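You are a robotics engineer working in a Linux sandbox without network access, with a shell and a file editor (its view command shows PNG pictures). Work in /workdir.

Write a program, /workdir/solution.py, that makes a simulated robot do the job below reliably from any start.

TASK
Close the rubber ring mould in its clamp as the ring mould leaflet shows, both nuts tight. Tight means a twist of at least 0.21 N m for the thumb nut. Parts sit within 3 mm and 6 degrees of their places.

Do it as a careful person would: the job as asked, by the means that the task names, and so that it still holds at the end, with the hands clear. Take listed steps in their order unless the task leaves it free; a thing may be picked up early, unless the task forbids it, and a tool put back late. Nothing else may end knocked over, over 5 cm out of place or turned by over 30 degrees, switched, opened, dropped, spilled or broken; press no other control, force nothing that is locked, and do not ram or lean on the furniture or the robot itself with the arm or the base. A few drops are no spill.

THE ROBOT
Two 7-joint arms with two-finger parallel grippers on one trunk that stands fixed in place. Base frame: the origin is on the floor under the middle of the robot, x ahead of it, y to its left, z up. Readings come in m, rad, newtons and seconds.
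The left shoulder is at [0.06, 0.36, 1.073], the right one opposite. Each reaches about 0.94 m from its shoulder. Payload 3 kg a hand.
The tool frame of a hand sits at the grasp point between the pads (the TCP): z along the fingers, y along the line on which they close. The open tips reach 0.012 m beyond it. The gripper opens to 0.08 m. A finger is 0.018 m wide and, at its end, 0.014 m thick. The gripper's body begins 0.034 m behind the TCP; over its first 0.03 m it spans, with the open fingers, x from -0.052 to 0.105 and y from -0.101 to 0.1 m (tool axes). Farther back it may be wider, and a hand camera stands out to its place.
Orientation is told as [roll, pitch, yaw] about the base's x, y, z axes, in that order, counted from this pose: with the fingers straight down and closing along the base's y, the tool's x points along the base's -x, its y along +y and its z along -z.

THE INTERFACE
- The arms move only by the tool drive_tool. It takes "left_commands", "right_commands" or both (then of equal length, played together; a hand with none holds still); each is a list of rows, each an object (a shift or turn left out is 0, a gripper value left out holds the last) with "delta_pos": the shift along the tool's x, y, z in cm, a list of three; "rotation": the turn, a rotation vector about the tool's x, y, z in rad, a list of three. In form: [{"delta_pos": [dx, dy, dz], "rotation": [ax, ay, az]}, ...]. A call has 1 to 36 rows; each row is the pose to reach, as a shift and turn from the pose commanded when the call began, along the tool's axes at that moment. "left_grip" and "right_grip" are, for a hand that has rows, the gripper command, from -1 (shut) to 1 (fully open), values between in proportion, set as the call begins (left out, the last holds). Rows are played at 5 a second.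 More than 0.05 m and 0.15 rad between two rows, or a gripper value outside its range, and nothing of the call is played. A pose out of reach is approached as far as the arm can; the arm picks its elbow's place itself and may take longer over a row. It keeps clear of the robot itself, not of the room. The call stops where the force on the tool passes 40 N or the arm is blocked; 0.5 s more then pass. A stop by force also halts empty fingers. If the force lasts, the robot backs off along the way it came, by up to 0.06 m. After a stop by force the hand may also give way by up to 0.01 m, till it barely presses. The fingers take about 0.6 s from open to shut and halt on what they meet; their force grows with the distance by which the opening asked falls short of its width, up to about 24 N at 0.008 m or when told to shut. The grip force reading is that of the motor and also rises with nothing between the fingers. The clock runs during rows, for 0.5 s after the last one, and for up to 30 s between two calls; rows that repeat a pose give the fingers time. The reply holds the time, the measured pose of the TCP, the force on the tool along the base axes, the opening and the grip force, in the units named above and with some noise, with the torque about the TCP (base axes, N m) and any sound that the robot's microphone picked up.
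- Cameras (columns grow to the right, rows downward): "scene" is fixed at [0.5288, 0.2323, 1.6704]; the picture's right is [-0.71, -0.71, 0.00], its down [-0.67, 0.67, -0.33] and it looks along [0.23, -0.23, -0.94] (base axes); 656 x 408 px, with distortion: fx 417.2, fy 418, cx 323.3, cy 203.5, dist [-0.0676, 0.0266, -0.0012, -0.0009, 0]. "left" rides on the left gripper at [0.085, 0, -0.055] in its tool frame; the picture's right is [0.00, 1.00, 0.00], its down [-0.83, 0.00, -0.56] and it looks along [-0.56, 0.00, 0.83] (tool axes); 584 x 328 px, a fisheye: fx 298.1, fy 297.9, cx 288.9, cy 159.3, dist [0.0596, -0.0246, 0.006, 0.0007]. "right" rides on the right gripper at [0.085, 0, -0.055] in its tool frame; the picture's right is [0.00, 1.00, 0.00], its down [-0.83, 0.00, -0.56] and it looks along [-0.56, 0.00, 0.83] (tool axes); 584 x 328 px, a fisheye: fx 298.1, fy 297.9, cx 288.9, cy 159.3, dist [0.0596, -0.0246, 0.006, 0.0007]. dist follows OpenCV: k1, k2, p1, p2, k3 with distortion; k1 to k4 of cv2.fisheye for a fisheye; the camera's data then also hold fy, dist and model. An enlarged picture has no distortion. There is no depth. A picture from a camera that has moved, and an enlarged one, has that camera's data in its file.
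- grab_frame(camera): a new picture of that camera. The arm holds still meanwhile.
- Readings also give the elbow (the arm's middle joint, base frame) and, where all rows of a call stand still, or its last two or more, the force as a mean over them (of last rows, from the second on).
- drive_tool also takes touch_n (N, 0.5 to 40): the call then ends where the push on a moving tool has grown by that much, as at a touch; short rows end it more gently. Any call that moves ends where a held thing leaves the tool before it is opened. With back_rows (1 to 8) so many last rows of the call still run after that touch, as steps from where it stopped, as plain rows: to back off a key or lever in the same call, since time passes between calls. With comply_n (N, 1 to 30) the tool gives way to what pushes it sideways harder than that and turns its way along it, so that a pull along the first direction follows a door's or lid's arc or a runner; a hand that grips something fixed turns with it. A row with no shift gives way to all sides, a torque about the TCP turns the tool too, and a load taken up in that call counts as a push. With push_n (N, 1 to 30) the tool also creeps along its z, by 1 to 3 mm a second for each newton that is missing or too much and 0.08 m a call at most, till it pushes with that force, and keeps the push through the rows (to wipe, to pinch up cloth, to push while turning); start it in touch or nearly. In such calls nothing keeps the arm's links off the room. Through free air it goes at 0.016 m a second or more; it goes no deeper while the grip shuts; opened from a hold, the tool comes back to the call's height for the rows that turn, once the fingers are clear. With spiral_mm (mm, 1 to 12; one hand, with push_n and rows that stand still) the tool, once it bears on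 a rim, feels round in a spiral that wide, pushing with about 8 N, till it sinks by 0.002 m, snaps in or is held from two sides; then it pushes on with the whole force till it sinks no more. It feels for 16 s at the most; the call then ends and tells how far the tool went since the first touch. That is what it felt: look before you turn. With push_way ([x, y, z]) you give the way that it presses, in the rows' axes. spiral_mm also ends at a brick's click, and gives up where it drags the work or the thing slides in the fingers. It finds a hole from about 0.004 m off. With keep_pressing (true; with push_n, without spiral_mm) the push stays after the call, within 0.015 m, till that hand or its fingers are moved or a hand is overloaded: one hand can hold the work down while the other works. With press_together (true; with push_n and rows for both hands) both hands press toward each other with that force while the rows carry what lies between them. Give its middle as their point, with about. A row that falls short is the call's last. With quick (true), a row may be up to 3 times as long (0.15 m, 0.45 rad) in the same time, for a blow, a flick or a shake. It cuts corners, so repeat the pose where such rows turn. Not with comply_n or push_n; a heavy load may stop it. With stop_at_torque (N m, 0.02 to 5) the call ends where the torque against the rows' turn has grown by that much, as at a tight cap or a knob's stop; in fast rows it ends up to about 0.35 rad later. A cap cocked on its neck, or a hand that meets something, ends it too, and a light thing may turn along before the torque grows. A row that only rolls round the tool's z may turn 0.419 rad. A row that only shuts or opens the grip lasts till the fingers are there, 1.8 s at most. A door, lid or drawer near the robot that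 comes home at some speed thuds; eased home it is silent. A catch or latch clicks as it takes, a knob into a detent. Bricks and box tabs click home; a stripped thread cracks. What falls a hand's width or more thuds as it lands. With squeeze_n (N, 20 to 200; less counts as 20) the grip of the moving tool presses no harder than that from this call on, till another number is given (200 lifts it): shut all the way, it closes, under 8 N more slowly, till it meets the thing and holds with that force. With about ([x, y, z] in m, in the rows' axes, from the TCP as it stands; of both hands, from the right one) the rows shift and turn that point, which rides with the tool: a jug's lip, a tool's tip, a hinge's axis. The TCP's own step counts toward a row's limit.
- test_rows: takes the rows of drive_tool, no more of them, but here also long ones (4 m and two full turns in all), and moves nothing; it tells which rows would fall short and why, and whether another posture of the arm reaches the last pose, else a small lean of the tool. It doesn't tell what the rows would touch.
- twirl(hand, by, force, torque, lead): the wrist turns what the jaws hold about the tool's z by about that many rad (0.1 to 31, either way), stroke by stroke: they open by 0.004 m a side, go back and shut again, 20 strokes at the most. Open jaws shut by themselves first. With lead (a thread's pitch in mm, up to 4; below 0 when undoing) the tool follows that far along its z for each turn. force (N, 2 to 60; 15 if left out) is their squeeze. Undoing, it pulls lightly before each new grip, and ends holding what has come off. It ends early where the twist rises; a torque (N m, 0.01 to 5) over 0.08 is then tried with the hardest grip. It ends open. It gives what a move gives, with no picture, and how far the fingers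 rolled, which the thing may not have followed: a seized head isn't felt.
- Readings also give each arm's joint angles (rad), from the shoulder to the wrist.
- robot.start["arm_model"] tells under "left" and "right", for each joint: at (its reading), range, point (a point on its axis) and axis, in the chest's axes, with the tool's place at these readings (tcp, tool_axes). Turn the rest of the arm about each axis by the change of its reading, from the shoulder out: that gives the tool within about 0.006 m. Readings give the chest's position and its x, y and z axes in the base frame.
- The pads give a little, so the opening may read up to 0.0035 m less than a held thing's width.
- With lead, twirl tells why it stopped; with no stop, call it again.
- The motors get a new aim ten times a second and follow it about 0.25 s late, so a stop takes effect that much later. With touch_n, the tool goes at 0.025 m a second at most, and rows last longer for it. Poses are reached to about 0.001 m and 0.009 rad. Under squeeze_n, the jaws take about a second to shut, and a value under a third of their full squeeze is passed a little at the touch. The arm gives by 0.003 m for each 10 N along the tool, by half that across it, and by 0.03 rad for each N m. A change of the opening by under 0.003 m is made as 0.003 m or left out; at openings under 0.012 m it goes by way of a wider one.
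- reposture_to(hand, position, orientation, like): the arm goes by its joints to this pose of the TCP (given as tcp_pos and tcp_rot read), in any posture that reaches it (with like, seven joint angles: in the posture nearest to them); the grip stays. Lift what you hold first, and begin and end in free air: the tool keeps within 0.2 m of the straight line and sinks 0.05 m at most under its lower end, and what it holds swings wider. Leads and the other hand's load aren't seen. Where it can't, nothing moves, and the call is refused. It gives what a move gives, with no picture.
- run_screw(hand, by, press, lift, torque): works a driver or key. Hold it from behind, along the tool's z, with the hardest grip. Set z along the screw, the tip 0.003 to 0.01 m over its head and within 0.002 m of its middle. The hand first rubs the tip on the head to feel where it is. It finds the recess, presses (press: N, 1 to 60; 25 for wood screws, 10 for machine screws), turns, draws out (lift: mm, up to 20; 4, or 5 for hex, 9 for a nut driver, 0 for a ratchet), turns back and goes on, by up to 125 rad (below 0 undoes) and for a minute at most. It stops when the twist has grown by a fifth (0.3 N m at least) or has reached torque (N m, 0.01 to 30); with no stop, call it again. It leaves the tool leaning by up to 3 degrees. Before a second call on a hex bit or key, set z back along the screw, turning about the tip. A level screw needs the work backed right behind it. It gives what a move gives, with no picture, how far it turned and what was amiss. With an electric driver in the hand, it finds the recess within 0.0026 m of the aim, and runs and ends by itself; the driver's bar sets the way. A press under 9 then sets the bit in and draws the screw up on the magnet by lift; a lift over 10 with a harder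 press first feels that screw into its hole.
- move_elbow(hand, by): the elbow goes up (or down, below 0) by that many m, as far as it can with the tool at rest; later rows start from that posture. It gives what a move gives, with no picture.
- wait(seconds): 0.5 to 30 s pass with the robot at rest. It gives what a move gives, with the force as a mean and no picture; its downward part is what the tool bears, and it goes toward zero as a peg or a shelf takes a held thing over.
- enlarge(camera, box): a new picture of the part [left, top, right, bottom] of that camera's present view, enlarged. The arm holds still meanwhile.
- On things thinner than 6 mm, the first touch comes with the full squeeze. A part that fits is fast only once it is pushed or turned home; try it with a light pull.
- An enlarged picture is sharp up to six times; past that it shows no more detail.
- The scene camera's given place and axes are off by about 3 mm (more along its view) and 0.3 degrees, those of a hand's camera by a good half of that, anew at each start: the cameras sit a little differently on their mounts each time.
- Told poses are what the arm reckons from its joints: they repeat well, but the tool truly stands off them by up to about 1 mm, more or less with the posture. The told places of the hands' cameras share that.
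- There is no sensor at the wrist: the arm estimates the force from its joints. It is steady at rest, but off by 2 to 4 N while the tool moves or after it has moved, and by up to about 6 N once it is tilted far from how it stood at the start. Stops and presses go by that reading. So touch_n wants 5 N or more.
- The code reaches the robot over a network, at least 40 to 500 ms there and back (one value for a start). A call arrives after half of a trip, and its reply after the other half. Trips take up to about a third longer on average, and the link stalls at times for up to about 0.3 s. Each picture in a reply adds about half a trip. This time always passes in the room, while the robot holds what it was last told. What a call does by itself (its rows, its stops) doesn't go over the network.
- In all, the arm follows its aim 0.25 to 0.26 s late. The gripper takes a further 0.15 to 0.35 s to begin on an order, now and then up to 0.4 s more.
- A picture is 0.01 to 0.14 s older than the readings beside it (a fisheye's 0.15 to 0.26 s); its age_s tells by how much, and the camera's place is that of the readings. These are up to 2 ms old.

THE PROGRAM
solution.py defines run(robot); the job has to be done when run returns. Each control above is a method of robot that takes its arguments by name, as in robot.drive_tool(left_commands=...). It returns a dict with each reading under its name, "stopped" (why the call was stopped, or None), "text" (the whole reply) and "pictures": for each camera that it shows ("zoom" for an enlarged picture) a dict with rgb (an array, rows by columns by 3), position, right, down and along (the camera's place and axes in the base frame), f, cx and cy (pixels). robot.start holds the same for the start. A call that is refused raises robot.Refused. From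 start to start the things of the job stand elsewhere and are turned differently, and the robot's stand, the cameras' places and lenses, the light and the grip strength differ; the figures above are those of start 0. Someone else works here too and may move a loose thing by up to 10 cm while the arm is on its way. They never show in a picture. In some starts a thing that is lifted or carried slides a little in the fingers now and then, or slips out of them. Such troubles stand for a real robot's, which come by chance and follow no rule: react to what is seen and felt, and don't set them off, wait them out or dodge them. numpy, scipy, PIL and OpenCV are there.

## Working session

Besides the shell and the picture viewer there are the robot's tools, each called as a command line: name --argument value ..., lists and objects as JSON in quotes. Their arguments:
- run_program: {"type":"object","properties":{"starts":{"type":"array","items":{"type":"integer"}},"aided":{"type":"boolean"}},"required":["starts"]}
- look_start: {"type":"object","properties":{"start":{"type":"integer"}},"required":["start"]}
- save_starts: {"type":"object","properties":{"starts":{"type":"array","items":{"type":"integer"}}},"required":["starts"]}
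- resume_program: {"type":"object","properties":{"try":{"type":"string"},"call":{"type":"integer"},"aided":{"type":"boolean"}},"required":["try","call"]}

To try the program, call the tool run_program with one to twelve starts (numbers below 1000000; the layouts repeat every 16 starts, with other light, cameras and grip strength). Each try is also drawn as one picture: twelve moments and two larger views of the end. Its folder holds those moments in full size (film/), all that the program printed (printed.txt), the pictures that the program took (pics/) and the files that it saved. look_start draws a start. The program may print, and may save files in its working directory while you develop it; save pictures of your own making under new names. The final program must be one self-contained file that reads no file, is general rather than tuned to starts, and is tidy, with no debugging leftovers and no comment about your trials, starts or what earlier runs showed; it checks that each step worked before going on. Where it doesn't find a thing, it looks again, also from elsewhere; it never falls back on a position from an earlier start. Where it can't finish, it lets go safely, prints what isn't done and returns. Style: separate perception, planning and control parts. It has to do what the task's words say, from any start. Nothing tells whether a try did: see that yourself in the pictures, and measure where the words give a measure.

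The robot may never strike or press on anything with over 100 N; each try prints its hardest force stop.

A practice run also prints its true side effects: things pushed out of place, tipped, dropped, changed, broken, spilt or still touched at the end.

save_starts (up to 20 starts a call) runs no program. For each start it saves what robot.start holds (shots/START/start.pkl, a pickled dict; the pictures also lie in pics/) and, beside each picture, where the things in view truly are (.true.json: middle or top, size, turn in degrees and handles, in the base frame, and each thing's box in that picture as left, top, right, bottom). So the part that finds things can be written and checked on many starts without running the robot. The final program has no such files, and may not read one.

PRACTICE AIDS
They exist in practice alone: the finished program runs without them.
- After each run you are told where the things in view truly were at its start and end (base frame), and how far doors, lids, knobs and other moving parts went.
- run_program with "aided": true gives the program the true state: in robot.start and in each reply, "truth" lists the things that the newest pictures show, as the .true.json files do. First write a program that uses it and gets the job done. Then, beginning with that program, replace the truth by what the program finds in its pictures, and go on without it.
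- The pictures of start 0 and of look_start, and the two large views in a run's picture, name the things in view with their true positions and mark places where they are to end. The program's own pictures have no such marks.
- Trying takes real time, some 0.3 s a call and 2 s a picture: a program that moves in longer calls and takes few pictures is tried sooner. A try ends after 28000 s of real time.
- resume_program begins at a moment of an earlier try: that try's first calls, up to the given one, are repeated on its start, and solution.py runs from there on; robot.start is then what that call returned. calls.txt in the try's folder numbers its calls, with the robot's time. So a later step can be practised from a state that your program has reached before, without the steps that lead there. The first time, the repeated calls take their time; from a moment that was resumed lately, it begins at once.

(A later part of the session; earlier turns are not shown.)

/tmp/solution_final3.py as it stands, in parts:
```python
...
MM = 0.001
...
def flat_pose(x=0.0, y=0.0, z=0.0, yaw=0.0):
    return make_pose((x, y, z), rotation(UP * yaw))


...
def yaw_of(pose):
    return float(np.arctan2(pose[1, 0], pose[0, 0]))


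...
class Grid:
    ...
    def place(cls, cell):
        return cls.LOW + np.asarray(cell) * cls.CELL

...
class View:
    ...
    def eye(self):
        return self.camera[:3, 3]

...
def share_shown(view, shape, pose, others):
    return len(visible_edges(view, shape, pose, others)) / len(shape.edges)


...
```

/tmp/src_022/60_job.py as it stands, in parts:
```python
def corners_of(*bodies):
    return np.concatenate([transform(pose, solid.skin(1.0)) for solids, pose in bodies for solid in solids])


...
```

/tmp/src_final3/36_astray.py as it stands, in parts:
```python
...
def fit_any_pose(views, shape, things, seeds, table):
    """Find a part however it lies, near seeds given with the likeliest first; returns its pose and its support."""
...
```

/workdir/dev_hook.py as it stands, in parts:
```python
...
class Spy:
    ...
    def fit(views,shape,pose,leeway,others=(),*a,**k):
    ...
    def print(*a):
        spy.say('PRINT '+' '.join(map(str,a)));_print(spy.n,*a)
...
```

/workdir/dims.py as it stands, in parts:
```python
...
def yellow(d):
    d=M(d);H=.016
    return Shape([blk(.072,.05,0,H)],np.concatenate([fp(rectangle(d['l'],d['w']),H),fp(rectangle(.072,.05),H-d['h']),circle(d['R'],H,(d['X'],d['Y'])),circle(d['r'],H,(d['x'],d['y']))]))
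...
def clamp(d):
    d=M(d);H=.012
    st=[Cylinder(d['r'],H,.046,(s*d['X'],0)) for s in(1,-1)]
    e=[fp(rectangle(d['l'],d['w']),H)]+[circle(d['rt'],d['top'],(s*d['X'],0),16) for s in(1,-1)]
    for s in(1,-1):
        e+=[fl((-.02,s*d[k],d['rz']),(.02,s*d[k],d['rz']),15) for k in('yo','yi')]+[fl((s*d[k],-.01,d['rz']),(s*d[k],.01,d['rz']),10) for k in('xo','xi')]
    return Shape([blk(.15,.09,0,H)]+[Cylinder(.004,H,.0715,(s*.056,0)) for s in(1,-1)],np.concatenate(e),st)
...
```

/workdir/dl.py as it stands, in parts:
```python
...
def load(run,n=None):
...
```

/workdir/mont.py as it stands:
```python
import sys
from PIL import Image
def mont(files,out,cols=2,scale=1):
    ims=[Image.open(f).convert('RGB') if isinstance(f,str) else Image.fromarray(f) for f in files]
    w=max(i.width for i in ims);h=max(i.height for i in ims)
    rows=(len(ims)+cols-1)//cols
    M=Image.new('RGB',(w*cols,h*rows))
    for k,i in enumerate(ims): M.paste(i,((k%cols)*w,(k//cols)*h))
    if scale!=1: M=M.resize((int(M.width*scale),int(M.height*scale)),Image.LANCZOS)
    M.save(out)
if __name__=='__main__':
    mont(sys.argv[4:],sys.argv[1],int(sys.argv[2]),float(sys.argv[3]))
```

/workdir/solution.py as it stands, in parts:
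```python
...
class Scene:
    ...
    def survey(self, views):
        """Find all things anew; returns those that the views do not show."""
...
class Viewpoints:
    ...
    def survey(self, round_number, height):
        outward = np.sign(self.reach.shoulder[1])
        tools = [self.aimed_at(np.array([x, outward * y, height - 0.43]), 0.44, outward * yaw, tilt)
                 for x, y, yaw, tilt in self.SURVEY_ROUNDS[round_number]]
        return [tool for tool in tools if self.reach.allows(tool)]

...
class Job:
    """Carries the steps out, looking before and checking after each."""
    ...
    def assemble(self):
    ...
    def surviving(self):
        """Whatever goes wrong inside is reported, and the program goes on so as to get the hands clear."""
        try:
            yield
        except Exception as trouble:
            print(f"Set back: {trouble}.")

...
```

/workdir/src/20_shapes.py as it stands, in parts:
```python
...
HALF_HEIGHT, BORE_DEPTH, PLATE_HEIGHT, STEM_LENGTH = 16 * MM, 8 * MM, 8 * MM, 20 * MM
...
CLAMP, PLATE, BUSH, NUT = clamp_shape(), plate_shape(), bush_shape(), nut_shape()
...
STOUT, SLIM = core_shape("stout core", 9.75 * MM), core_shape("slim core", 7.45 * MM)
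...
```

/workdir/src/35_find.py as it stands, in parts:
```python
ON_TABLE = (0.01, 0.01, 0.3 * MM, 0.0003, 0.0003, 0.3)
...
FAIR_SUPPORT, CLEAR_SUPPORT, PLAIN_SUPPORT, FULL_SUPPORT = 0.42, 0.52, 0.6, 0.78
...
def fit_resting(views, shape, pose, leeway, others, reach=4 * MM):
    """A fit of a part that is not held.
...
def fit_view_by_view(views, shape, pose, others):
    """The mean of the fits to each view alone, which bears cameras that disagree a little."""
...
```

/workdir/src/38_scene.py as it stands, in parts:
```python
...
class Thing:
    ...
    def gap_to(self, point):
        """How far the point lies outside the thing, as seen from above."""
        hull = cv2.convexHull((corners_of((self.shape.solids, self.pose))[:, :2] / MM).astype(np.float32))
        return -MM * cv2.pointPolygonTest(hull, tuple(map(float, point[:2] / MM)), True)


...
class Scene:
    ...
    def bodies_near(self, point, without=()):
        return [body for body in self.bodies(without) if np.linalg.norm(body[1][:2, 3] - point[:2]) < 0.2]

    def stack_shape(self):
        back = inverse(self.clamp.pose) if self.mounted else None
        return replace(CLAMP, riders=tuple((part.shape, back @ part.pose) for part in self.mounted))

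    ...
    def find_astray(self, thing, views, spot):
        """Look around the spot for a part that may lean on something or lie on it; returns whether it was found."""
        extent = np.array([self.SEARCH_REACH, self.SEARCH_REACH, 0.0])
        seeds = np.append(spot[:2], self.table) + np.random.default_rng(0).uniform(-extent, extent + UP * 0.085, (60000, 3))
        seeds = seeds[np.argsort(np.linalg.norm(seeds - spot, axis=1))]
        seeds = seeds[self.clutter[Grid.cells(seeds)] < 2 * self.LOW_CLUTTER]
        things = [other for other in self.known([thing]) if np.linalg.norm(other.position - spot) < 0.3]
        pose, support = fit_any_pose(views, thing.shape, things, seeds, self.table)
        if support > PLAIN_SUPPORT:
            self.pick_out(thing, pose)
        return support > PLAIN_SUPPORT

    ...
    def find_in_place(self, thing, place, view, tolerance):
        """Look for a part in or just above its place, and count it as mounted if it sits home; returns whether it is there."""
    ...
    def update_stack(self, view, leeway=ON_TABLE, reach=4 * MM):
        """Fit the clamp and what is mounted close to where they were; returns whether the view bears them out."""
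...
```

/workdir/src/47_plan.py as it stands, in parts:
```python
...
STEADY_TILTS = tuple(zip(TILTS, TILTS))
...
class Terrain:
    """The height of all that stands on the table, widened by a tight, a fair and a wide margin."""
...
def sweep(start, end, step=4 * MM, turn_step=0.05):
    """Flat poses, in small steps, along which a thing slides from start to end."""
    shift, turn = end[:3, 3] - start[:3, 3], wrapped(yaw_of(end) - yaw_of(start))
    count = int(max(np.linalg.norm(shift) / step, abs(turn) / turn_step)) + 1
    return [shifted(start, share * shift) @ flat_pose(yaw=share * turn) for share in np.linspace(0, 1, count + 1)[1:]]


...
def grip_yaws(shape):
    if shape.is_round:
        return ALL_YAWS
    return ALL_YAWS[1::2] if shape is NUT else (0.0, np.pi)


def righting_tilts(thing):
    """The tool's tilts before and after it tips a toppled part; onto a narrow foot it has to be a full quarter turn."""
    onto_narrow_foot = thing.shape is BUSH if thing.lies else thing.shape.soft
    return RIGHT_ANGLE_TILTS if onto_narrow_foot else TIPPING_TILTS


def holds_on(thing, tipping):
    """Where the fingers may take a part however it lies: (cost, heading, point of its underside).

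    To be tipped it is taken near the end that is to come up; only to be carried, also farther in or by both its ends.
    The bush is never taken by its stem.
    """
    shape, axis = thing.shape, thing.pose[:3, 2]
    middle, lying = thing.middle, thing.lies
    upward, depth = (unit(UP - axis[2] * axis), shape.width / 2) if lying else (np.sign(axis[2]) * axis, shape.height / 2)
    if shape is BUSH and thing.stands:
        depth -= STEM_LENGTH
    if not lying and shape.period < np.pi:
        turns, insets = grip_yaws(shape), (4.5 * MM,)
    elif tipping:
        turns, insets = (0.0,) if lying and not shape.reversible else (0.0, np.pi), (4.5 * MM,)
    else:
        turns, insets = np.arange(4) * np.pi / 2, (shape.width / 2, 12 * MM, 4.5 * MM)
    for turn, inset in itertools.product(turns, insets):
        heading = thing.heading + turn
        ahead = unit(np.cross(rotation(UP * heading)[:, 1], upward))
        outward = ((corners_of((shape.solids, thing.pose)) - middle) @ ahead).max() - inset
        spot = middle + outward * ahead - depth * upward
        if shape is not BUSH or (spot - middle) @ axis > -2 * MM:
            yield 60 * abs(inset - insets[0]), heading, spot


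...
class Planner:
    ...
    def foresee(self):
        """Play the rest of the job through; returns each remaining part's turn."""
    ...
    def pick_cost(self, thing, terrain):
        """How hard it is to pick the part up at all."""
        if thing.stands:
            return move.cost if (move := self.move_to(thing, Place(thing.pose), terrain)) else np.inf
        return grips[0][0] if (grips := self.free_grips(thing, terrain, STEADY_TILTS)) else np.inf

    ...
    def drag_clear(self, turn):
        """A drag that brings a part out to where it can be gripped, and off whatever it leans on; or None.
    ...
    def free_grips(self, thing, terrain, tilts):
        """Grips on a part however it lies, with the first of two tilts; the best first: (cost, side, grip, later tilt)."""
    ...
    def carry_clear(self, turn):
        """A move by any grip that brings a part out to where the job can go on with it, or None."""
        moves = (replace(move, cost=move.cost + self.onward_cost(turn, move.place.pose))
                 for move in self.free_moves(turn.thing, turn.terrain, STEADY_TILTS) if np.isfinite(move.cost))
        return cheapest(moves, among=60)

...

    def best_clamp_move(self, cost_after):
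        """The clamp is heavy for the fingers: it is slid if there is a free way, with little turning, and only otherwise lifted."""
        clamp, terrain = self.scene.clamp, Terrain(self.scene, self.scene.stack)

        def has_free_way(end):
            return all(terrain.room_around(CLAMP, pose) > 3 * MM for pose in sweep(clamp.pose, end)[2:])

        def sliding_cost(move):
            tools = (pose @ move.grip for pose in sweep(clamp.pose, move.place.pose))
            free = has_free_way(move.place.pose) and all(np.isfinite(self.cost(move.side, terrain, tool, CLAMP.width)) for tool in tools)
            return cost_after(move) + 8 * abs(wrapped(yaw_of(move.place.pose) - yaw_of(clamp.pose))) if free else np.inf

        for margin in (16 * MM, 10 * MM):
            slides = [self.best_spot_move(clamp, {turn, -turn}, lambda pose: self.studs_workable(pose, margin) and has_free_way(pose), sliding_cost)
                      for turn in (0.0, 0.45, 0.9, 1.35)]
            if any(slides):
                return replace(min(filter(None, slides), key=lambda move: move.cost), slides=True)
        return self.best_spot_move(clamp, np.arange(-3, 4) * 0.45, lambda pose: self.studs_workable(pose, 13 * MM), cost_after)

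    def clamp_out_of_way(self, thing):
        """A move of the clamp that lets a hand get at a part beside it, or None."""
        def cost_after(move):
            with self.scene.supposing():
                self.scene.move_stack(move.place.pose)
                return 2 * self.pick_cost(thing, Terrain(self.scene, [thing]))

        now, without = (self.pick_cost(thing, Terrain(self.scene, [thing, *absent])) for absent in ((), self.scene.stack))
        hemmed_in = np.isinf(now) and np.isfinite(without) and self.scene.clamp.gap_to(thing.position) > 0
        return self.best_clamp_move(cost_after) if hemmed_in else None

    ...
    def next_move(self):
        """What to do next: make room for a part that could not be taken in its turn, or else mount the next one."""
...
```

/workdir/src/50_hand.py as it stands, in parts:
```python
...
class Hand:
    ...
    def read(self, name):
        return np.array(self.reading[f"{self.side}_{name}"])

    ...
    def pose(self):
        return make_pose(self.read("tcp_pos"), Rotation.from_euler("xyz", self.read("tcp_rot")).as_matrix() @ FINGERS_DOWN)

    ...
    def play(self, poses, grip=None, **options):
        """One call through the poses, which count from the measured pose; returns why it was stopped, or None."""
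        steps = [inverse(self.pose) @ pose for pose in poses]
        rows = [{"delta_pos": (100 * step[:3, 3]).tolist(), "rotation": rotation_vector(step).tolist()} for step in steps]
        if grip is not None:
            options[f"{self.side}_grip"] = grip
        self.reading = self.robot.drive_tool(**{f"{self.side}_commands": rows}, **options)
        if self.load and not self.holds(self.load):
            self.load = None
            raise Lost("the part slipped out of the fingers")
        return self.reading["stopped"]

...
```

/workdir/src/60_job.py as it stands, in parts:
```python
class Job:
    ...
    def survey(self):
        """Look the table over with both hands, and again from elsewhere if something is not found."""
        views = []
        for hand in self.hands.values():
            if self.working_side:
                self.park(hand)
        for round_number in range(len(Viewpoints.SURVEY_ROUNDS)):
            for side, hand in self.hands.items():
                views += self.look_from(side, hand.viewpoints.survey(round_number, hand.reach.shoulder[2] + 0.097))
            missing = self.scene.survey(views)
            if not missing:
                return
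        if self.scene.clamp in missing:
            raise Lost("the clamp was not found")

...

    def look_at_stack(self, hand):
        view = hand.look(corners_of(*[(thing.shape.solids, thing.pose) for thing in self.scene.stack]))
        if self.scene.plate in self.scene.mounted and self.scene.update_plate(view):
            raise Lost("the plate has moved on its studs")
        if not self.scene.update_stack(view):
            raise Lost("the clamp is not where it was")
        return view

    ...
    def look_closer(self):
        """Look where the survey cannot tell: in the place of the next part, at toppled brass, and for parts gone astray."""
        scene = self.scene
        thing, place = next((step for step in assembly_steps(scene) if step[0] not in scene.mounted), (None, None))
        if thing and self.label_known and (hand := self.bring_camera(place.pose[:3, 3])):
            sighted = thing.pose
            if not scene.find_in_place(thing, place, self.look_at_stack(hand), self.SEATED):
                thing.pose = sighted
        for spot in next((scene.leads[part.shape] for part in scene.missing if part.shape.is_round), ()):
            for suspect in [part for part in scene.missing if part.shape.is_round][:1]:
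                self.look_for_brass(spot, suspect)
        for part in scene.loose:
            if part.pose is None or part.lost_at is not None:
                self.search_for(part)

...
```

View /workdir/v/a.png

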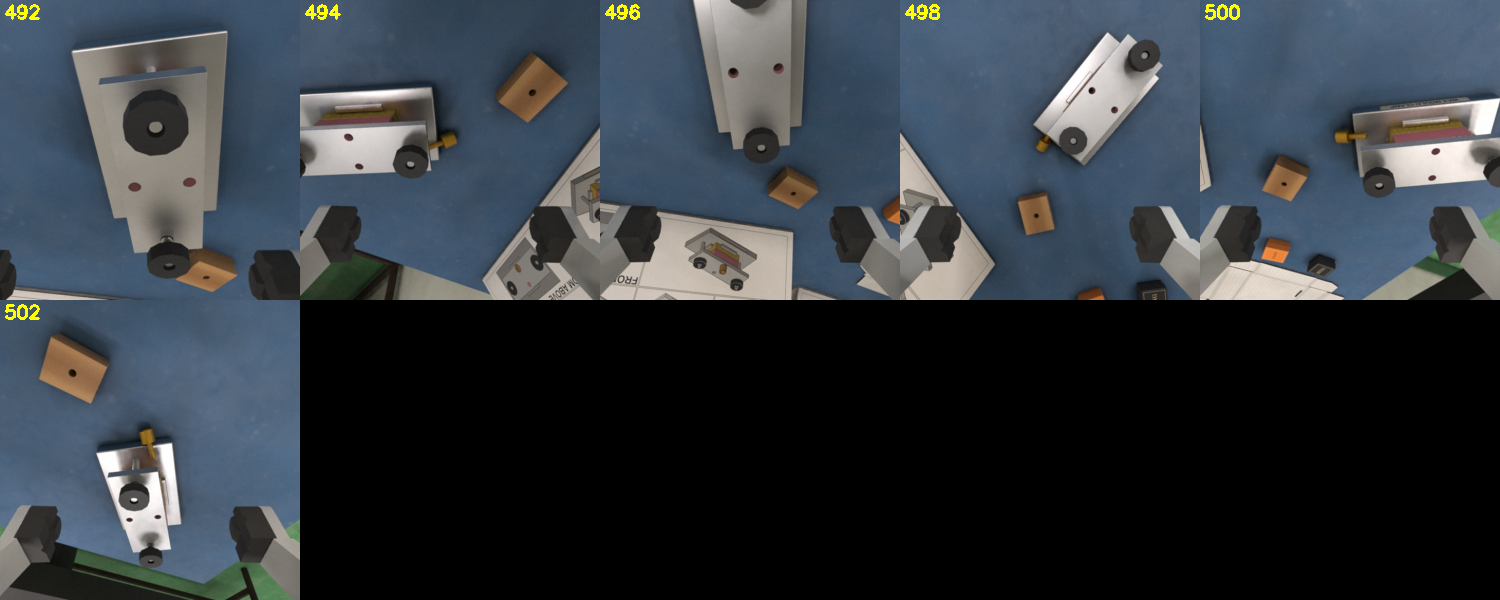

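```bash
cd /workdir; sed -n 306,335p src/47_plan.py; sed -n 100,151p src/20_shapes.py; for r in runs/07[6-9]_*; do grep -A8 "carry_out thumb nut.*host=None tilt=\[0.[58]" $r/log.txt | grep -E "carry_out|grip': -1.0|grip: -1.0" | sed "s/drive_tool //;s/'//g;s/  */ /g" | cut -c1-130 | sed "s|^|$r |"; done 2>/dev/null
```

```text
        return grips[0][0] if (grips := self.free_grips(thing, turn.terrain, righting_tilts(thing))) else np.inf

    def pick_cost(self, thing, terrain):
        """How hard it is to pick the part up at all."""
        if thing.stands:
            return move.cost if (move := self.move_to(thing, Place(thing.pose), terrain)) else np.inf
        return grips[0][0] if (grips := self.free_grips(thing, terrain, STEADY_TILTS)) else np.inf

    def free_spots(self, thing, terrain, turns, wanted):
        """Wanted poses on bare table, the nearest and roomiest first and no two alike, with their costs."""
        spots = []
        for shift in itertools.product(np.arange(-0.3, 0.301, 0.015), repeat=2):
            position = np.append(thing.position[:2] + shift, self.scene.table)
            if terrain.room[Grid.cells(position)] > thing.shape.width / 2 + 12 * MM:
                for turn in turns:
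                    pose = flat_pose(*position, yaw_of(thing.pose) + turn)
                    room = terrain.room_around(thing.shape, pose)
                    if room > 12 * MM:
                        spots.append((15 * np.hypot(*shift) + 0.5 * abs(turn) + 50 * max(0.0, 0.03 - room), turn, pose))
        given = []
        for cost, turn, pose in sorted(spots, key=lambda spot: spot[0]):
            if all(turn != other or np.linalg.norm(pose[:3, 3] - near) > 0.025 for other, near in given) and wanted(pose):
                given.append((turn, pose[:3, 3]))
                yield cost, pose

    def best_spot_move(self, thing, turns, wanted, cost_after):
        """The best of the first few moves of the thing to a free spot that let the job go on, or None."""
        terrain = Terrain(self.scene, self.scene.carried_with(thing))
        moves = []
        if self.move_to(thing, Place(thing.pose), terrain):

def core_shape(name, radius):
    height, chamfer = 23 * MM, 1.35 * MM
    body, ends = Cylinder(radius, chamfer, height - chamfer), Cylinder(radius - 1.18 * MM, 0, height)
    edges = [circle(solid.radius, z) for solid in (body, ends) for z in (solid.top, solid.bottom)]
    return Shape(name, "gold", height, [body, ends], np.concatenate(edges), [body], period=0, width=2 * radius,
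                 outline=circle(radius, 0)[:, :2], waist=10 * MM, rests=(turned_over(1, height / 2, radius),), reversible=True)


def bush_shape():
    height = 34 * MM
    head, stem = Cylinder(8 * MM, STEM_LENGTH, height), Cylinder(2.8 * MM, 0, STEM_LENGTH)
    edges = [circle(8 * MM, height), circle(6.14 * MM, height), circle(8 * MM, STEM_LENGTH), circle(2.8 * MM, 0, count=16)]
    return Shape("sprue bush", "gold", height, [head, stem], np.concatenate(edges), [head, stem], period=0, width=16 * MM,
                 outline=circle(8 * MM, 0)[:, :2], waist=24 * MM,
                 rests=(turned_over(1, 27 * MM, 8 * MM), turned_over(2, 27 * MM, 7 * MM)))


def nut_shape():
    height, collar = 15 * MM, 5 * MM
    corners = circle(15 * MM, 0, count=12)[:, :2]
    edges = [polygon(corners, height), polygon(corners, collar), circle(4.22 * MM, height, count=28)]
    return Shape("thumb nut", "black", height, [Cylinder(14.6 * MM, collar, height), Cylinder(8 * MM, 0, collar)],
                 np.concatenate(edges), period=np.pi / 6, width=29 * MM, outline=corners, waist=collar + 2 * MM,
                 underside=(circle(7.95 * MM, 0), circle(4.22 * MM, 0, count=28)))


CLAMP, PLATE, BUSH, NUT = clamp_shape(), plate_shape(), bush_shape(), nut_shape()
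RING_GROOVES, PINK_HOLES = [(12.8, STOUT_BORE), (10.54, SLIM_BORE)], [(10.04, STOUT_BORE), (7.76, SLIM_BORE), (3.18, SPRUE)]
YELLOW = half_shape("yellow mould half", "gold", 0.3 * MM, RING_GROOVES, [])
PINK = half_shape("pink mould half", "pink", 0.0, PINK_HOLES, PINK_HOLES)
STOUT, SLIM = core_shape("stout core", 9.75 * MM), core_shape("slim core", 7.45 * MM)

FINGER_TIP = 12 * MM
FULL_OPENING = 80 * MM
HAND_BODY = [Box((-22 * MM, -101 * MM, -112 * MM), (22 * MM, 101 * MM, -34 * MM)),
             Box((-53 * MM, -18 * MM, -82 * MM), (-22 * MM, 18 * MM, -44 * MM)),
             Cylinder(46 * MM, -220 * MM, -100 * MM)]
HAND_CAMERA = Box((74 * MM, -14 * MM, -84 * MM), (109 * MM, 14 * MM, -48 * MM))


def hand_solids(opening):
    """The fingers and the hand's body in the tool's frame."""
    half = opening / 2
    fingers = []
    for side in (1, -1):
        fingers.append(block(19 * MM, 15 * MM, -9 * MM, FINGER_TIP, y=side * (half + 7 * MM)))
        fingers.append(block(21 * MM, 17 * MM, -21 * MM, -9 * MM, y=side * (half + 13.5 * MM)))
        fingers.append(block(21 * MM, 17 * MM, -34 * MM, -21 * MM, y=side * (half + 18 * MM)))
    return fingers + HAND_BODY


runs/076_start177 248 1035 carry_out thumb nut right cost=1.7 host=None tilt=[0.87, 0.51]
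runs/076_start177 254 1058 r n=1 {right_grip: -1.0} p=[538.9 22.6 757.9] F=[0.4 1.6 3. ] Mz=-0.11 w=26.7/26 j3=2.12 j7=-1.53 ez=1.11 | 
runs/078_start177 248 1036 carry_out thumb nut right cost=1.7 host=None tilt=[0.87, 0.51]
runs/078_start177 254 1059 r n=1 {right_grip: -1.0} p=[539.2 22.3 759.2] F=[2.7 0.1 3.4] Mz=0.16 w=26.7/25 j3=2.14 j7=-1.59 ez=1.12 | 
runs/078_start177 282 1115 carry_out thumb nut left cost=1.9 host=None tilt=[0.51, 0.87]
runs/078_start177 287 1132 l n=1 {left_grip: -1.0} p=[481.1 15. 757.6] F=[ 1.2 0.9 -0.2] Mz=-0.11 w=27.3/26 j3=0.21 j7=-2.34 ez=1.28 | 
runs/079_start14 360 751 carry_out thumb nut right cost=1.8 host=None tilt=[0.51, 0.87]
runs/079_start14 365 766 r n=1 {right_grip: -1.0} p=[ 622.1 -190.2 759.5] F=[ 0.1 0.1 -2.4] Mz=-0.17 w=26.9/22 j3=0.76 j7=-1.45 ez=1.22 | 
runs/079_start14 392 823 carry_out thumb nut right cost=1.5 host=None tilt=[0.51, 0.87]
runs/079_start14 397 839 r n=1 {right_grip: -1.0} p=[ 615.8 -275.9 759.7] F=[ 0.2 -1. -0.8] Mz=0.00 w=26.9/22 j3=0.69 j7=-1.40 ez=1.26 | 
runs/079_start14 414 870 carry_out thumb nut right cost=1.4 host=None tilt=[0.51, 0.87]
runs/079_start14 419 886 r n=1 {right_grip: -1.0} p=[ 583.9 -275.8 759.9] F=[ 1.1 -1.4 -2. ] Mz=-0.10 w=27.6/22 j3=0.18 j7=-2.64 ez=1.29 | 
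runs/079_start23 355 845 carry_out thumb nut left cost=2.2 host=None tilt=[0.51, 0.87]
runs/079_start23 360 859 l n=1 {left_grip: -1.0} p=[683.7 21.1 808.4] F=[ 1.8 0.2 -1.1] Mz=-0.05 w=26.6/33 j3=-0.01 j7=1.00 ez=1.24 | 
runs/079_start23 379 904 carry_out thumb nut right cost=1.6 host=None tilt=[0.51, 0.87]
runs/079_start23 384 919 r n=1 {right_grip: -1.0} p=[ 656.9 -145.6 757. ] F=[ 0.9 -0.4 3.8] Mz=0.23 w=27.3/33 j3=1.03 j7=-2.44 ez=1.10 | 
runs/079_start3 227 454 carry_out thumb nut right cost=1.5 host=None tilt=[0.51, 0.87]
runs/079_start3 232 469 r n=1 {right_grip: -1.0} p=[ 669.8 -159.5 763.8] F=[ 5.2 -3.9 11.8] Mz=0.06 w=0.0/28 j3=1.04 j7=-1.97 ez=1.11 | 
runs/079_start3 260 535 carry_out thumb nut right cost=1.6 host=None tilt=[0.51, 0.87]
runs/079_start3 265 552 r n=1 {right_grip: -1.0} p=[ 650.6 -161. 764.5] F=[0.7 0.2 1.6] Mz=0.07 w=0.0/28 j3=0.80 j7=-0.28 ez=1.18 | stopped in row
runs/079_start3 266 553 r n=1 {right_grip: -1.0} p=[ 650.7 -161. 764.4] F=[ 0.2 -0.2 2.3] Mz=0.06 w=0.0/30 j3=0.80 j7=-0.28 ez=1.18 | 
runs/079_start3 292 612 carry_out thumb nut right cost=1.6 host=None tilt=[0.51, 0.87]
runs/079_start3 297 630 r n=1 {right_grip: -1.0} p=[ 652. -154.3 758.5] F=[-0.1 -1.1 3.5] Mz=0.41 w=0.0/28 j3=0.60 j7=0.36 ez=1.20 | 
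runs/079_start3 324 691 carry_out thumb nut right cost=1.5 host=None tilt=[0.51, 0.87]
runs/079_start3 329 708 r n=1 {right_grip: -1.0} p=[ 668.4 -147.7 758.2] F=[1.9 0.6 1.3] Mz=0.37 w=26.6/37 j3=0.84 j7=-0.42 ez=1.16 | 
runs/079_start3 346 741 carry_out thumb nut right cost=1.4 host=None tilt=[0.51, 0.87]
runs/079_start3 351 756 r n=1 {right_grip: -1.0} p=[ 704.6 -147.4 757.8] F=[0.3 2.1 0.7] Mz=0.24 w=26.9/36 j3=1.00 j7=-1.38 ez=1.11 | 
```

```bash
cd /workdir; cat > /tmp/t1.py <<'E'
exec(open('/workdir/dl.py').read())
sc,P,views=load('079_start18',168)
V=views(159,168)
print(len(V), sc.yellow.pose, sc.mounted and [t.name for t in sc.mounted])
others=sc.bodies_near(sc.yellow.position,[sc.slim])
t=time.time();res=[]
for x in np.arange(-32,33,6.4):
  for y in np.arange(-21,22,7):
    g=sc.yellow.pose@flat_pose(x*MM,y*MM,HALF_HEIGHT)
    p,s=fit_resting(V,SLIM,g,ON_TABLE,others)
    res.append((s,p[:3,3]*1e3,np.mean([share_shown(v,SLIM,p,others) for v in V])))
print(time.time()-t)
for r in sorted(res,key=lambda r:-r[0])[:10]: print(r)
E
python /tmp/t1.py
cat > /tmp/t2.py <<'E'
exec(open('/workdir/dl.py').read())
sc,P,views=load('079_start3',502)
b=sc.bush
print(b.pose, b.lies, sc.clamp.gap_to(b.position), sc.clamp.gap_to(b.middle))
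turn=P.foresee()[0]
print('tip grips',len(P.free_grips(b,turn.terrain,righting_tilts(b))),'steady',len(P.free_grips(b,turn.terrain,STEADY_TILTS)))
print([P.pick_cost(b, Terrain(sc, [b, *absent])) for absent in ((), sc.stack)])
print(P.carry_clear(turn), P.drag_clear(turn))
E
python /tmp/t2.py
```

```text
5 [[-0.27 -0.96 -0.    0.58]
 [ 0.96 -0.27 -0.    0.04]
 [ 0.   -0.    1.    0.75]
 [ 0.    0.    0.    1.  ]] ['yellow mould half', 'stout core']
5.209635019302368
(0.7529605627059937, array([562.13,  35.25, 768.16]), np.float64(0.825))
(0.7500177621841431, array([562.13,  35.25, 768.16]), np.float64(0.825))
(0.7499372363090515, array([562.13,  35.24, 768.16]), np.float64(0.825))
(0.7499327659606934, array([562.13,  35.24, 768.16]), np.float64(0.825))
(0.3555249869823456, array([571.19,  47.09, 769.01]), np.float64(0.68875))
(0.35532695055007935, array([587.64,  38.57, 766.84]), np.float64(0.675))
(0.3276982605457306, array([558.48,  46.72, 767.76]), np.float64(0.7950000000000002))
(0.32572364807128906, array([575.72,  29.37, 767.29]), np.float64(0.7))
(0.32143646478652954, array([588.77,  36.21, 767.59]), np.float64(0.8200000000000001))
(0.3206688165664673, array([581.41,  51.93, 767.87]), np.float64(0.65125))
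[[ 0.24 -0.73  0.63  0.62]
 [-0.69  0.33  0.65 -0.02]
 [-0.69 -0.59 -0.42  0.76]
 [ 0.    0.    0.    1.  ]] True -0.01241810534857078 0.0028513456407253143
tip grips 0 steady 0
[inf, np.float64(0.0)]
None None
```

```bash
cd /workdir; cp -r src /tmp/src_079; python - <<'E'
import re
def sub(f,a,b):
    s=open(f).read(); assert s.count(a)==1,(f,a,s.count(a)); open(f,'w').write(s.replace(a,b))
sub('src/60_job.py','def look_at_stack(self, hand):','def look_at_stack(self, hand, may_be_covered=False):')
sub('src/60_job.py','        if not self.scene.update_stack(view):\n','        if not (self.scene.update_stack(view) or may_be_covered):\n')
sub('src/60_job.py','''            sighted = thing.pose
            if not scene.find_in_place(thing, place, self.look_at_stack(hand), self.SEATED):''','''            sighted, view = thing.pose, self.look_at_stack(hand, may_be_covered=True)
            if not scene.find_in_place(thing, place, view, self.SEATED):''')
sub('src/47_plan.py','turns, insets = grip_yaws(shape), (4.5 * MM,)','turns, insets = grip_yaws(shape), (0.3 * shape.width,)')
sub('src/47_plan.py','self.scene.clamp.gap_to(thing.position) > 0','self.scene.clamp.gap_to(thing.middle) > 0')
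s=open('src/36_astray.py').read()
s+='''def fit_on_top(views, shape, host, others):
    """Find by its edges alone a part that stands or lies on a host of its own colour; returns its pose and its support."""
    low, high = host.shape.outline.min(0), host.shape.outline.max(0)
    spots = itertools.product(*map(np.arange, low + 3 * MM, high, (7 * MM, 7 * MM)))
    rests = [np.eye(4)] + [flat_pose(yaw=yaw) @ shape.rests[0] for yaw in np.arange(0, np.pi, np.pi / 5)]
    return max((fit_resting(views, shape, host.pose @ flat_pose(*spot, host.shape.height) @ rest, ON_TABLE, others)
                for spot, rest in itertools.product(spots, rests)), key=lambda fit: fit[1])


'''
open('src/36_astray.py','w').write(s)
sub('src/38_scene.py','''        pose, support = fit_any_pose(views, thing.shape, things, seeds, self.table)
''','''        pose, support = fit_any_pose(views, thing.shape, things, seeds, self.table)
        if support <= PLAIN_SUPPORT and thing in (self.stout, self.slim) and self.yellow in things and self.yellow.gap_to(spot) < 0.04:
            pose, support = fit_on_top(views, thing.shape, self.yellow, self.bodies_near(spot, [thing]))
''')
E
tail -c 300 /tmp/src_079/36_astray.py | cat -A | tail -4
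cat > /tmp/t1.py <<'E'
exec(open('/workdir/dl.py').read())
sc,P,views=load('079_start18',168)
for a,b in ((149,157),(159,168)):
    V=views(a,b);t=time.time()
    p,s=fit_on_top(V,SLIM,sc.yellow,sc.bodies_near(sc.yellow.position,[sc.slim]));print(p[:3,3]*1e3,p[2,2],s,time.time()-t)
sc.slim.pose=p
# false positives: look for another slim core with the true one known
p2,s=fit_on_top(V,SLIM,sc.yellow,sc.bodies_near(sc.yellow.position,[]));print('false',p2[:3,3]*1e3,p2[2,2],s)
m=P.next_move();print(m.side,m.thing.name,m.cost,m.place.host and m.place.host.name)
E
cat > /tmp/t2.py <<'E'
exec(open('/workdir/dl.py').read())
sc,P,views=load('079_start3',502)
t=time.time();m=P.next_move();print(m.side,m.thing.name,m.cost,m.slides,(m.place.pose[:3,3]-m.thing.position)*1e3,yaw_of(m.place.pose),yaw_of(m.thing.pose),time.time()-t)
sc,P,views=load('079_start3',227)
t=time.time();m=P.next_move();print(m.side,m.thing.name,m.cost,[T[:3,3]*1e3 for T in m.tools],m.thing.middle*1e3,corners_of((NUT.solids,m.place.pose))[:,2].min(),time.time()-t)
E
cat > /tmp/t3.py <<'E'
exec(open('/workdir/dl.py').read())
sc,P,views=load('079_start27',258)
print([t.name for t in sc.mounted])
for a,b in((233,243),(233,257)):
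  V=views(a,b)
  shape=sc.stack_shape();shape.period=2*np.pi
  print(len(V),fit_view_by_view(V,shape,sc.clamp.pose,[])[1])
E
python /tmp/t1.py > /tmp/o1 2>&1 & python /tmp/t2.py > /tmp/o2 2>&1 & python /tmp/t3.py > /tmp/o3 2>&1; wait; cat /tmp/o1 /tmp/o2 /tmp/o3
```

```text
            found += [fit for fit in sorted(fits, key=merit)[-1:] if shown(fit) > 0.2]$
    return max(found, key=lambda fit: fit[1])$
$
$
[561.94  35.25 768.32] 0.9999999999823089 0.7452505230903625 25.350707292556763
[562.13  35.25 768.16] 0.9999999999656108 0.7529541850090027 26.243666887283325
false [583.65  50.11 775.56] -3.187697363013419e-05 0.4384614825248718
right slim core 0.6047466036713891 yellow mould half
right clamp 1.3777203936586004 False [-60.    15.     0.09] 0.6630557005834862 0.6630557005834862 15.321105718612671
right thumb nut 1.5149999999999983 [array([ 662.47, -155.3 ,  757.11]), array([ 658.31, -181.84,  762.52])] [ 658.3  -151.86  746.88] 0.74 0.6655566692352295
['yellow mould half', 'stout core', 'slim core', 'pink mould half']
4 0.4872076213359833
10 0.5012644131978353
```

```bash
cd /workdir; python - <<'E'
def sub(f,a,b):
    s=open(f).read(); assert s.count(a)==1,(f,a,s.count(a)); open(f,'w').write(s.replace(a,b))
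sub('src/47_plan.py','def best_clamp_move(self, cost_after):','def best_clamp_move(self, cost_after, steps_to_get_free=2):')
sub('src/47_plan.py','sweep(clamp.pose, end)[2:])','sweep(clamp.pose, end)[steps_to_get_free:])')
sub('src/47_plan.py','self.best_clamp_move(cost_after) if hemmed_in','self.best_clamp_move(cost_after, 6) if hemmed_in')
sub('src/60_job.py','        if self.scene.clamp in missing:\n','        if self.scene.clamp in missing and not self.scene.mounted:\n')
E
python /tmp/t2.py; cat resume.py; cat /tmp/ex_survey.py; cat dev_hook.py | head -80
python - <<'E'
import pickle,zlib
for r in ('079_start27','079_start18','079_start3'):
    S=pickle.loads(zlib.decompress(open(f'/workdir/runs/{r}/states.z','rb').read()));print(r,sorted(S))
E
```

```text
right clamp 1.5615341014325093 True [-45.   -15.     0.09] 0.6630557005834862 0.6630557005834862 8.376261711120605
right thumb nut 1.5149999999999983 [array([ 662.47, -155.3 ,  757.11]), array([ 658.31, -181.84,  762.52])] [ 658.3  -151.86  746.88] 0.74 0.6820800304412842
import sys,pickle,zlib,base64,glob
run,n=sys.argv[1],int(sys.argv[2])
S=pickle.loads(zlib.decompress(open(f'/workdir/runs/{run}/states.z','rb').read()));print(sorted(S))
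if isinstance(S[n],bytes): S[n]=pickle.loads(zlib.decompress(S[n]))
src=''.join(open(f).read() for f in sorted(glob.glob('/workdir/src/*.py')))+open('/workdir/dev_hook.py').read()
src+="\nRESUME=%r\n"%base64.b64encode(zlib.compress(pickle.dumps((n,S[n])))).decode()
for f in sys.argv[3:]: src+=open(f).read()
open('/workdir/solution.py','w').write(src)

def experiment(job,spy):
    def stop(self): raise KeyboardInterrupt('enough')
    Job.fasten=stop
    job.survey();job.run()
CAP=420


# ---------------- dev ----------------
import zlib, pickle, traceback, time, json
np.set_printoptions(precision=1, suppress=True, linewidth=200)
TN={'yellow mould half':'yellow mould half','pink mould half':'pink mould half','pressure plate':'pressure plate','clamp':'mould clamp','slim core':'slim brass core','stout core':'stout brass core','sprue bush':'brass sprue bush','thumb nut':'thumb nut'}
CAP=900
class Spy:
    def __init__(s,robot):
        s.r=robot;s.start=robot.start;s.Refused=robot.Refused;s.n=0;s.truth=robot.start.get('truth');s.t=0;s.log=open('log.txt','w')
    def __getattr__(s,name):
        f=getattr(s.r,name)
        def call(**k):
            if s.n>CAP: raise KeyboardInterrupt('cap')
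            r=f(**k);s.n+=1
            if r.get('truth'): s.truth=r['truth']
            s.t=r.get('time',s.t)
            if name!='enlarge':
                side=k.get('hand') or ('left' if 'left_commands' in k else 'right')
                opt={a:(round(b,2) if isinstance(b,float) else b) for a,b in k.items() if 'commands' not in a and a!='push_way'}
                g=lambda n:np.array(r.get(f'{side}_{n}',0))
                tail=' '.join(l for l in r['text'].split('\n') if not l.startswith(('left_','right_','chest','time','stops so far')) and 'joints allow' not in l)[:400].replace('the force on the tool changed by as much as was asked','TOUCH').split('; the commanded pose now')[0]
                s.say(f"  {name} {side[0]} n={len(k.get(side+'_commands',[]))} {opt} p={g('tcp_pos')*1e3} F={g('contact_force')} Mz={g('moment')[2] if g('moment').size>1 else 0:.2f} w={g('gripper_width')*1e3:.1f}/{g('grip_force'):.0f} j3={g('joint angles')[2]:.2f} j7={g('joint angles')[6]:.2f} ez={g('elbow')[2]:.2f} | {tail}")
            return r
        return call
    def say(s,x): s.log.write(f'{s.n:3d} {s.t:5.0f} {x}\n');s.log.flush()
def terr(spy,shape,pose):
    c=[t for t in (spy.truth or []) if t['name']==TN[shape.name]]
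    if not c: return ''
    mid=transform(pose,UP*(0.036 if shape.name=='clamp' else shape.height/2))
    t=min(c,key=lambda t:np.linalg.norm(np.array(t['centre'])-mid))
    return f"err={(mid-t['centre'])*1e3} {np.degrees(wrapped(yaw_of(pose)-np.radians(t['yaw']),2*np.pi if shape.name=='clamp' else shape.period)) if shape.period else 0:.1f}"
VIEWS=[];LAST=[None,None]
def install(spy):
    global fit_pose
    _fit=fit_pose
    def fit(views,shape,pose,leeway,others=(),*a,**k):
        p,s=_fit(views,shape,pose,leeway,others,*a,**k)
        if not QUIET: 
            spy.say(f"    fit {shape.name} v{len(views)} sup={s:.2f} d={pose_difference(p,pose)[:3]*1e3} r={np.degrees(pose_difference(p,pose)[3:])} {terr(spy,shape,p)}")
            v=views[-1]
            if LAST[0]!=spy.n: LAST[:]=spy.n,cv2.imencode('.jpg',v.rgb,[1,88])[1]
            VIEWS.append((spy.n,dict(n=spy.n,jpg=LAST[1],f=v.focal,c=v.centre,camera=v.camera,name=shape.name,p0=pose,p=p,s=s,
                px=v.project(transform(p,visible_edges(v,shape,p,others)[:,:3])).astype(np.float32)),shape,pose,p,s))
        return p,s
    fit_pose=fit
    def wrap(cls,name,quiet=False,show=lambda *a:''):
        f=getattr(cls,name)
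        def g(self,*a,**k):
            if quiet: QUIET.append(1)
            else: spy.say(f'{name} {show(*a)}')
            try: r=f(self,*a,**k)
            finally:
                if quiet: QUIET.pop()
            if quiet: spy.say(f'{name} -> {[t.name for t in r] if isinstance(r,list) else r}')
            return r
        setattr(cls,name,g)
    wrap(Scene,'survey',True);wrap(Scene,'label_share',True);wrap(Job,'calibrate',True)
    _ml=Job.measure_load
    def ml(self,hand,place):
        b=hand.pose@hand.load_pose;_ml(self,hand,place);a=hand.pose@hand.load_pose
        spy.say(f'    MEAS slid={pose_difference(a,b)[:3]*1e3} off={pose_difference(a,place.pose)[:3]*1e3} r={np.degrees(pose_difference(a,place.pose)[3:])}')
    Job.measure_load=ml
    _fp=Scene.find_in_place
    def fp(self,thing,place,view,tol):
        k=len(VIEWS);r=_fp(self,thing,place,view,tol)
        spy.say(f"    INPLACE {thing.name} {r} mounted={thing in self.mounted} {[(round(float(v[4][2,3]-place.pose[2,3])*1e3,1),round(float(np.degrees(lean_of(v[4])))),round(v[5],2)) for v in VIEWS[k:k+2]+VIEWS[-1:]]}");return r
    Scene.find_in_place=fp
    _id=Scene.identify
    def idf(self,view,spot,suspect):
        QUIET.append(1);r=_id(self,view,spot,suspect);QUIET.pop()
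        spy.say(f"    IDENT {suspect.name} {r} {[(t.name,t.position*1e3,round(np.degrees(lean_of(t.pose))),terr(spy,t.shape,t.pose)) for t in self.loose if t.shape.is_round and t.pose is not None]}");return r
    Scene.identify=idf
    _fa=Scene.find_astray
    def fa(self,thing,views,spot):
        QUIET.append(1);r=_fa(self,thing,views,spot);QUIET.pop()
        spy.say(f"    ASTRAY {thing.name} v{len(views)} spot={spot[:2]*1e3} {r} "+(f"mid={transform(thing.pose,UP*thing.shape.height/2)*1e3} lean={np.degrees(lean_of(thing.pose)):.0f} roll={np.degrees(np.arcsin(thing.pose[2,1])):.0f} {terr(spy,thing.shape,thing.pose)} " if r else '')+str([(t['centre'],t['tilt']) for t in (spy.truth or []) if t['name']==TN[thing.name]]))
        if r: fit_pose(views,thing.shape,thing.pose,ON_TABLE,self.bodies([thing]))
        return r
    Scene.find_astray=fa
079_start27 [37, 54, 85, 93, 107, 117, 136, 146, 161, 178, 199, 217, 229, 258, 284, 313, 340]
079_start18 [40, 58, 67, 81, 92, 111, 121, 136, 168, 180, 212, 226, 258, 260, 275, 296]
079_start3 [37, 55, 63, 77, 88, 107, 117, 132, 142, 161, 178, 195, 203, 216, 227, 232, 248, 260, 266, 281, 292, 297, 312, 324, 336, 346, 358, 368, 386, 398, 425, 435, 456, 464, 492, 502, 531, 541, 569, 579, 608, 618]
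```

```bash
cd /workdir; sed -n 80,160p dev_hook.py; grep -E "^ *(229|136|502) " runs/079_start27/calls.txt runs/079_start18/calls.txt runs/079_start3/calls.txt | cut -c1-160
```

```text
    Scene.find_astray=fa
    _st=Scene.set_table
    def st(self,z): spy.say(f'    TABLE {self.table*1e3:.1f} -> {z*1e3:.1f}');_st(self,z)
    Scene.set_table=st
    _sv=Job.surviving
    @contextmanager
    def sv(self):
        with _sv(self):
            try: yield
            except Trouble: raise
            except Exception:
                spy.say(traceback.format_exc());print('UNEXPECTED');raise
    Job.surviving=sv
    _fm=fit_mount
    def fm(*a):
        r=_fm(*a);spy.say(f'    MOUNT {r[0][:3,3]*1e3} {np.degrees(rotation_vector(r[0]))*10} z={r[1][2,3]*1e3:.1f} sup={r[2]:.2f}');return r
    globals()['fit_mount']=fm
    _un=Scene.update_nut
    def un(self,nut,view):
        QUIET.append(1);ok=_un(self,nut,view);QUIET.pop()
        p,s=fit_pose([view],NUT,nut.pose,ON_STUD,self.bodies_near(nut.position,[nut]))
        spy.say(f"    NUT ok={ok} play={self.play_under(nut)*1e3:.2f} {[(t['name'][:5],t['foot_top_z'],t['tilt'],t['yaw']) for t in (spy.truth or []) if ('nut' in t['name'] or 'plate' in t['name']) and t['centre'][2]>.78]}")
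        return ok
    Scene.update_nut=un
    wrap(Job,'carry_out',show=lambda m:f"{m.thing.name} {m.side} cost={m.cost:.1f} host={m.place.host and m.place.host.name} tilt={[round(np.pi-lean_of(t),2) for t in m.tools]}")
    for n in('drag','slide','press_from_above','line_up','push_home','let_go','read_label','run_down','fasten','put_back','tighten','wring','withdraw'):
        if hasattr(Job,n): wrap(Job,n,show=lambda *a:' '.join(str(x) for x in a if isinstance(x,Exception)))
QUIET=[]
def dump():
    pickle.dump([v[1] for v in VIEWS],open('fits.pkl','wb'))
STATES={};RESUME=None
def things(job): return [job.scene.clamp]+job.scene.parts
def checkpoint(job,spy,start):
    sc=job.scene;T=things(job)
    STATES[spy.n]=zlib.compress(pickle.dumps(dict(poses=[t.pose for t in T],lost=[t.lost_at for t in T],mounted=[T.index(t) for t in sc.mounted],table=sc.table,clutter=sc.clutter.astype(np.float16),bare=np.packbits(sc.bare),
        mounts={s:h.mount_error for s,h in job.hands.items()},flags={k:v for k,v in vars(job).items() if isinstance(v,(bool,str,int,float))},start=start)),1)
def restore(job,st,spy):
    sc=job.scene;T=things(job)
    for t,p in zip(T,st['poses']): t.pose=p
    for t,p in zip(T,st.get('lost',())): t.lost_at=p
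    sc.mounted=[T[i] for i in st['mounted']];sc.table=st['table'];sc.clutter=st['clutter'].astype(np.float32)
    sc.bare=np.unpackbits(st['bare']).reshape(Grid.SHAPE)>0
    for s,h in job.hands.items(): h.mount_error=st['mounts'][s];h.reading=spy.r.start
    vars(job).update(st['flags']);job.calibrated=True
def run(robot):
    global print
    import zlib,base64
    spy=Spy(robot);install(spy)
    _print=print
    def print(*a):
        spy.say('PRINT '+' '.join(map(str,a)));_print(spy.n,*a)
    if RESUME:
        spy.n,st=pickle.loads(zlib.decompress(base64.b64decode(RESUME)));start=st['start']
        spy.start=dict(start,pictures={s:dict(p,rgb=np.zeros((328,584,3),np.uint8)) for s,p in start['pictures'].items()})
    else:
        start={k:v for k,v in robot.start.items() if k not in('truth','pictures')}
        start['pictures']={s:{k:v for k,v in robot.start['pictures'][s].items() if k!='rgb'} for s in('left','right')}
    job=Job(spy)
    for name in('carry_out','slide','fasten','drag','run_down','tighten','wring','take_stock','search_for'):
        def w(name=name,f=getattr(Job,name,None)):
            def g(self,*a,**k):
                self.scene.clutter is None or checkpoint(self,spy,start);return f(self,*a,**k)
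            return g
        if hasattr(Job,name): setattr(Job,name,w())
    try:
        if RESUME:
            restore(job,st,spy)
            _s=Job.survey;_g=Job.get_clear
            def skip(self): Job.survey=_s;Job.get_clear=_g
            Job.survey=skip;Job.get_clear=lambda self:None
        if 'chaos' in globals(): chaos(job,spy)
        if 'experiment' in globals(): experiment(job,spy)
        else: job.run()
    except BaseException as e:
        spy.say(traceback.format_exc());print('EXC',repr(e))
        if job.scene.clutter is not None: checkpoint(job,spy,start)
    dump();open('states.z','wb').write(zlib.compress(pickle.dumps(STATES),1))
runs/079_start27/calls.txt:136 285.0 s enlarge
runs/079_start27/calls.txt:229 477.4 s drive_tool
runs/079_start18/calls.txt:136 357.0 s enlarge
runs/079_start18/calls.txt:229 633.7 s drive_tool
runs/079_start3/calls.txt:136 285.5 s enlarge
runs/079_start3/calls.txt:229 464.6 s enlarge
runs/079_start3/calls.txt:502 1105.7 s enlarge
```

```bash
cd /workdir; cat > /tmp/multi.py <<'E'
import sys,pickle,zlib,base64,glob
src=''.join(open(f).read() for f in sorted(glob.glob('/workdir/src/*.py')))+open('/workdir/dev_hook.py').read()
C={}
for run,n,t,cap,direct in (('079_start27',229,477.4,310,0),('079_start18',121,318,215,0),('079_start3',502,1105.7,640,1)):
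    S=pickle.loads(zlib.decompress(open(f'/workdir/runs/{run}/states.z','rb').read()))
    st=pickle.loads(zlib.decompress(S[n]))
    C[t]=(base64.b64encode(zlib.compress(pickle.dumps((n,st)))).decode(),cap,direct)
src+="\nCASES=%r\n"%C+'''
def experiment(job,spy):
    def stop(self): raise KeyboardInterrupt('enough')
    Job.fasten=stop
    job.survey()
    if DIRECT:
        with job.surviving(): job.assemble()
    job.run()
_run=run
def run(robot):
    global RESUME,CAP,DIRECT
    RESUME,CAP,DIRECT=CASES[min(CASES,key=lambda t:abs(t-robot.start['time']))]
    _run(robot)
'''
open('/workdir/solution.py','w').write(src)
E
python /tmp/multi.py; python -m py_compile solution.py; ls -la solution.py
```

```text
-rw-r--r-- 1 agent agent 242739 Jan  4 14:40 solution.py
```

resume_program --try "079_start27" --call 229 --aided true

```text
start 27: the program ran to its end; ended at 615 s after 67 calls; force stops 0; side effects: none; picture: runs/080_start27/film.png
truly, at the start (base frame, m): mould clamp middle [0.683, -0.018, 0.776], turned -99.0 degrees; yellow mould half middle [0.725, 0.226, 0.748], turned -105.0 degrees; pink mould half middle [0.76, -0.159, 0.748], turned -155.0 degrees; pressure plate middle [0.501, 0.021, 0.744], turned -76.0 degrees; slim brass core middle [0.571, 0.056, 0.751], turned -108.0 degrees; stout brass core middle [0.615, 0.206, 0.751], turned 99.0 degrees; brass sprue bush middle [0.513, -0.034, 0.757], turned -54.0 degrees; thumb nut middle [0.509, -0.197, 0.747], turned 155.0 degrees; thumb nut middle [0.586, -0.044, 0.747], turned 154.0 degrees; black case middle [0.58, 0.31, 0.749], turned -94.0 degrees; orange case middle [0.67, 0.305, 0.749], turned -82.0 degrees; bush block middle [0.72, 0.14, 0.75], turned -90.0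 degrees; white card box right front ear middle [0.533, 0.392, 0.741], turned to -0.0 degrees (shut 90.0, open 0.0); white card box right side middle [0.618, 0.392, 0.741], turned to 0.0 degrees (shut 90.0, open 0.0); white card box right back ear middle [0.701, 0.392, 0.741], turned to 0.0 degrees (shut 90.0, open 0.0); white card box front wall middle [0.535, 0.5, 0.741], turned to -0.0 degrees (shut 90.0, open 0.0)
truly, at the end (base frame, m): mould clamp middle [0.683, -0.019, 0.776], turned -99.0 degrees; yellow mould half middle [0.683, -0.019, 0.76], turned -99.0 degrees; pink mould half middle [0.683, -0.019, 0.776], turned -99.0 degrees; pressure plate middle [0.683, -0.018, 0.788], turned -99.0 degrees; slim brass core middle [0.686, -0.002, 0.771], turned -91.0 degrees; stout brass core middle [0.68, -0.035, 0.771], turned 103.0 degrees; brass sprue bush middle [0.513, -0.093, 0.757], turned -54.0 degrees; thumb nut middle [0.691, 0.037, 0.807], turned 156.0 degrees; thumb nut middle [0.674, -0.074, 0.807], turned 156.0 degrees; bush block middle [0.72, 0.14, 0.75], turned -90.0 degrees; ring mould leaflet middle [0.922, 0.041, 0.873], turned -89.0 degrees; orange case middle [0.67, 0.305, 0.749], turned -82.0 degrees; black case middle [0.58, 0.31, 0.749], turned -94.0 degrees; white card box right back ear middle [0.701, 0.392, 0.741], turned to 0.0 degrees (shut 90.0, open 0.0); white card box right side middle [0.618, 0.392, 0.741], turned to 0.0 degrees (shut 90.0, open 0.0); white card box right lid wing middle [0.782, 0.402, 0.741], turned to 0.0 degrees (shut 90.0, open 0.0)
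truly, parts that move: white card box right front ear turns from 90 (shut) to 0 (open) degrees: -0 at the start, -0 to -0 on the way, -0 at the end; white card box right side turns from 90 (shut) to 0 (open) degrees: 0 at the start, 0 to 0 on the way, 0 at the end; white card box right back ear turns from 90 (shut) to 0 (open) degrees: 0 at the start, 0 to 0 on the way, 0 at the end; white card box front wall turns from 90 (shut) to 0 (open) degrees: -0 at the start, -0 to -0 on the way, -0 at the end; white card box inner wall turns from 90 (shut) to 0 (open) degrees: 0 at the start, 0 to 0 on the way, 0 at the end; white card box wall top turns from 90 (shut) to 0 (open) degrees: -0 at the start, -0 to -0 on the way, -0 at the end; white card box left front ear turns from 90 (shut) to 0 (open) degrees: -0 at the start, -0 to -0 on the way, -0 at the end; white card box left side turns from 90 (shut) to 0 (open) degrees: 0 at the start, 0 to 0 on the way, 0 at the end
296 EXC KeyboardInterrupt('enough')
```

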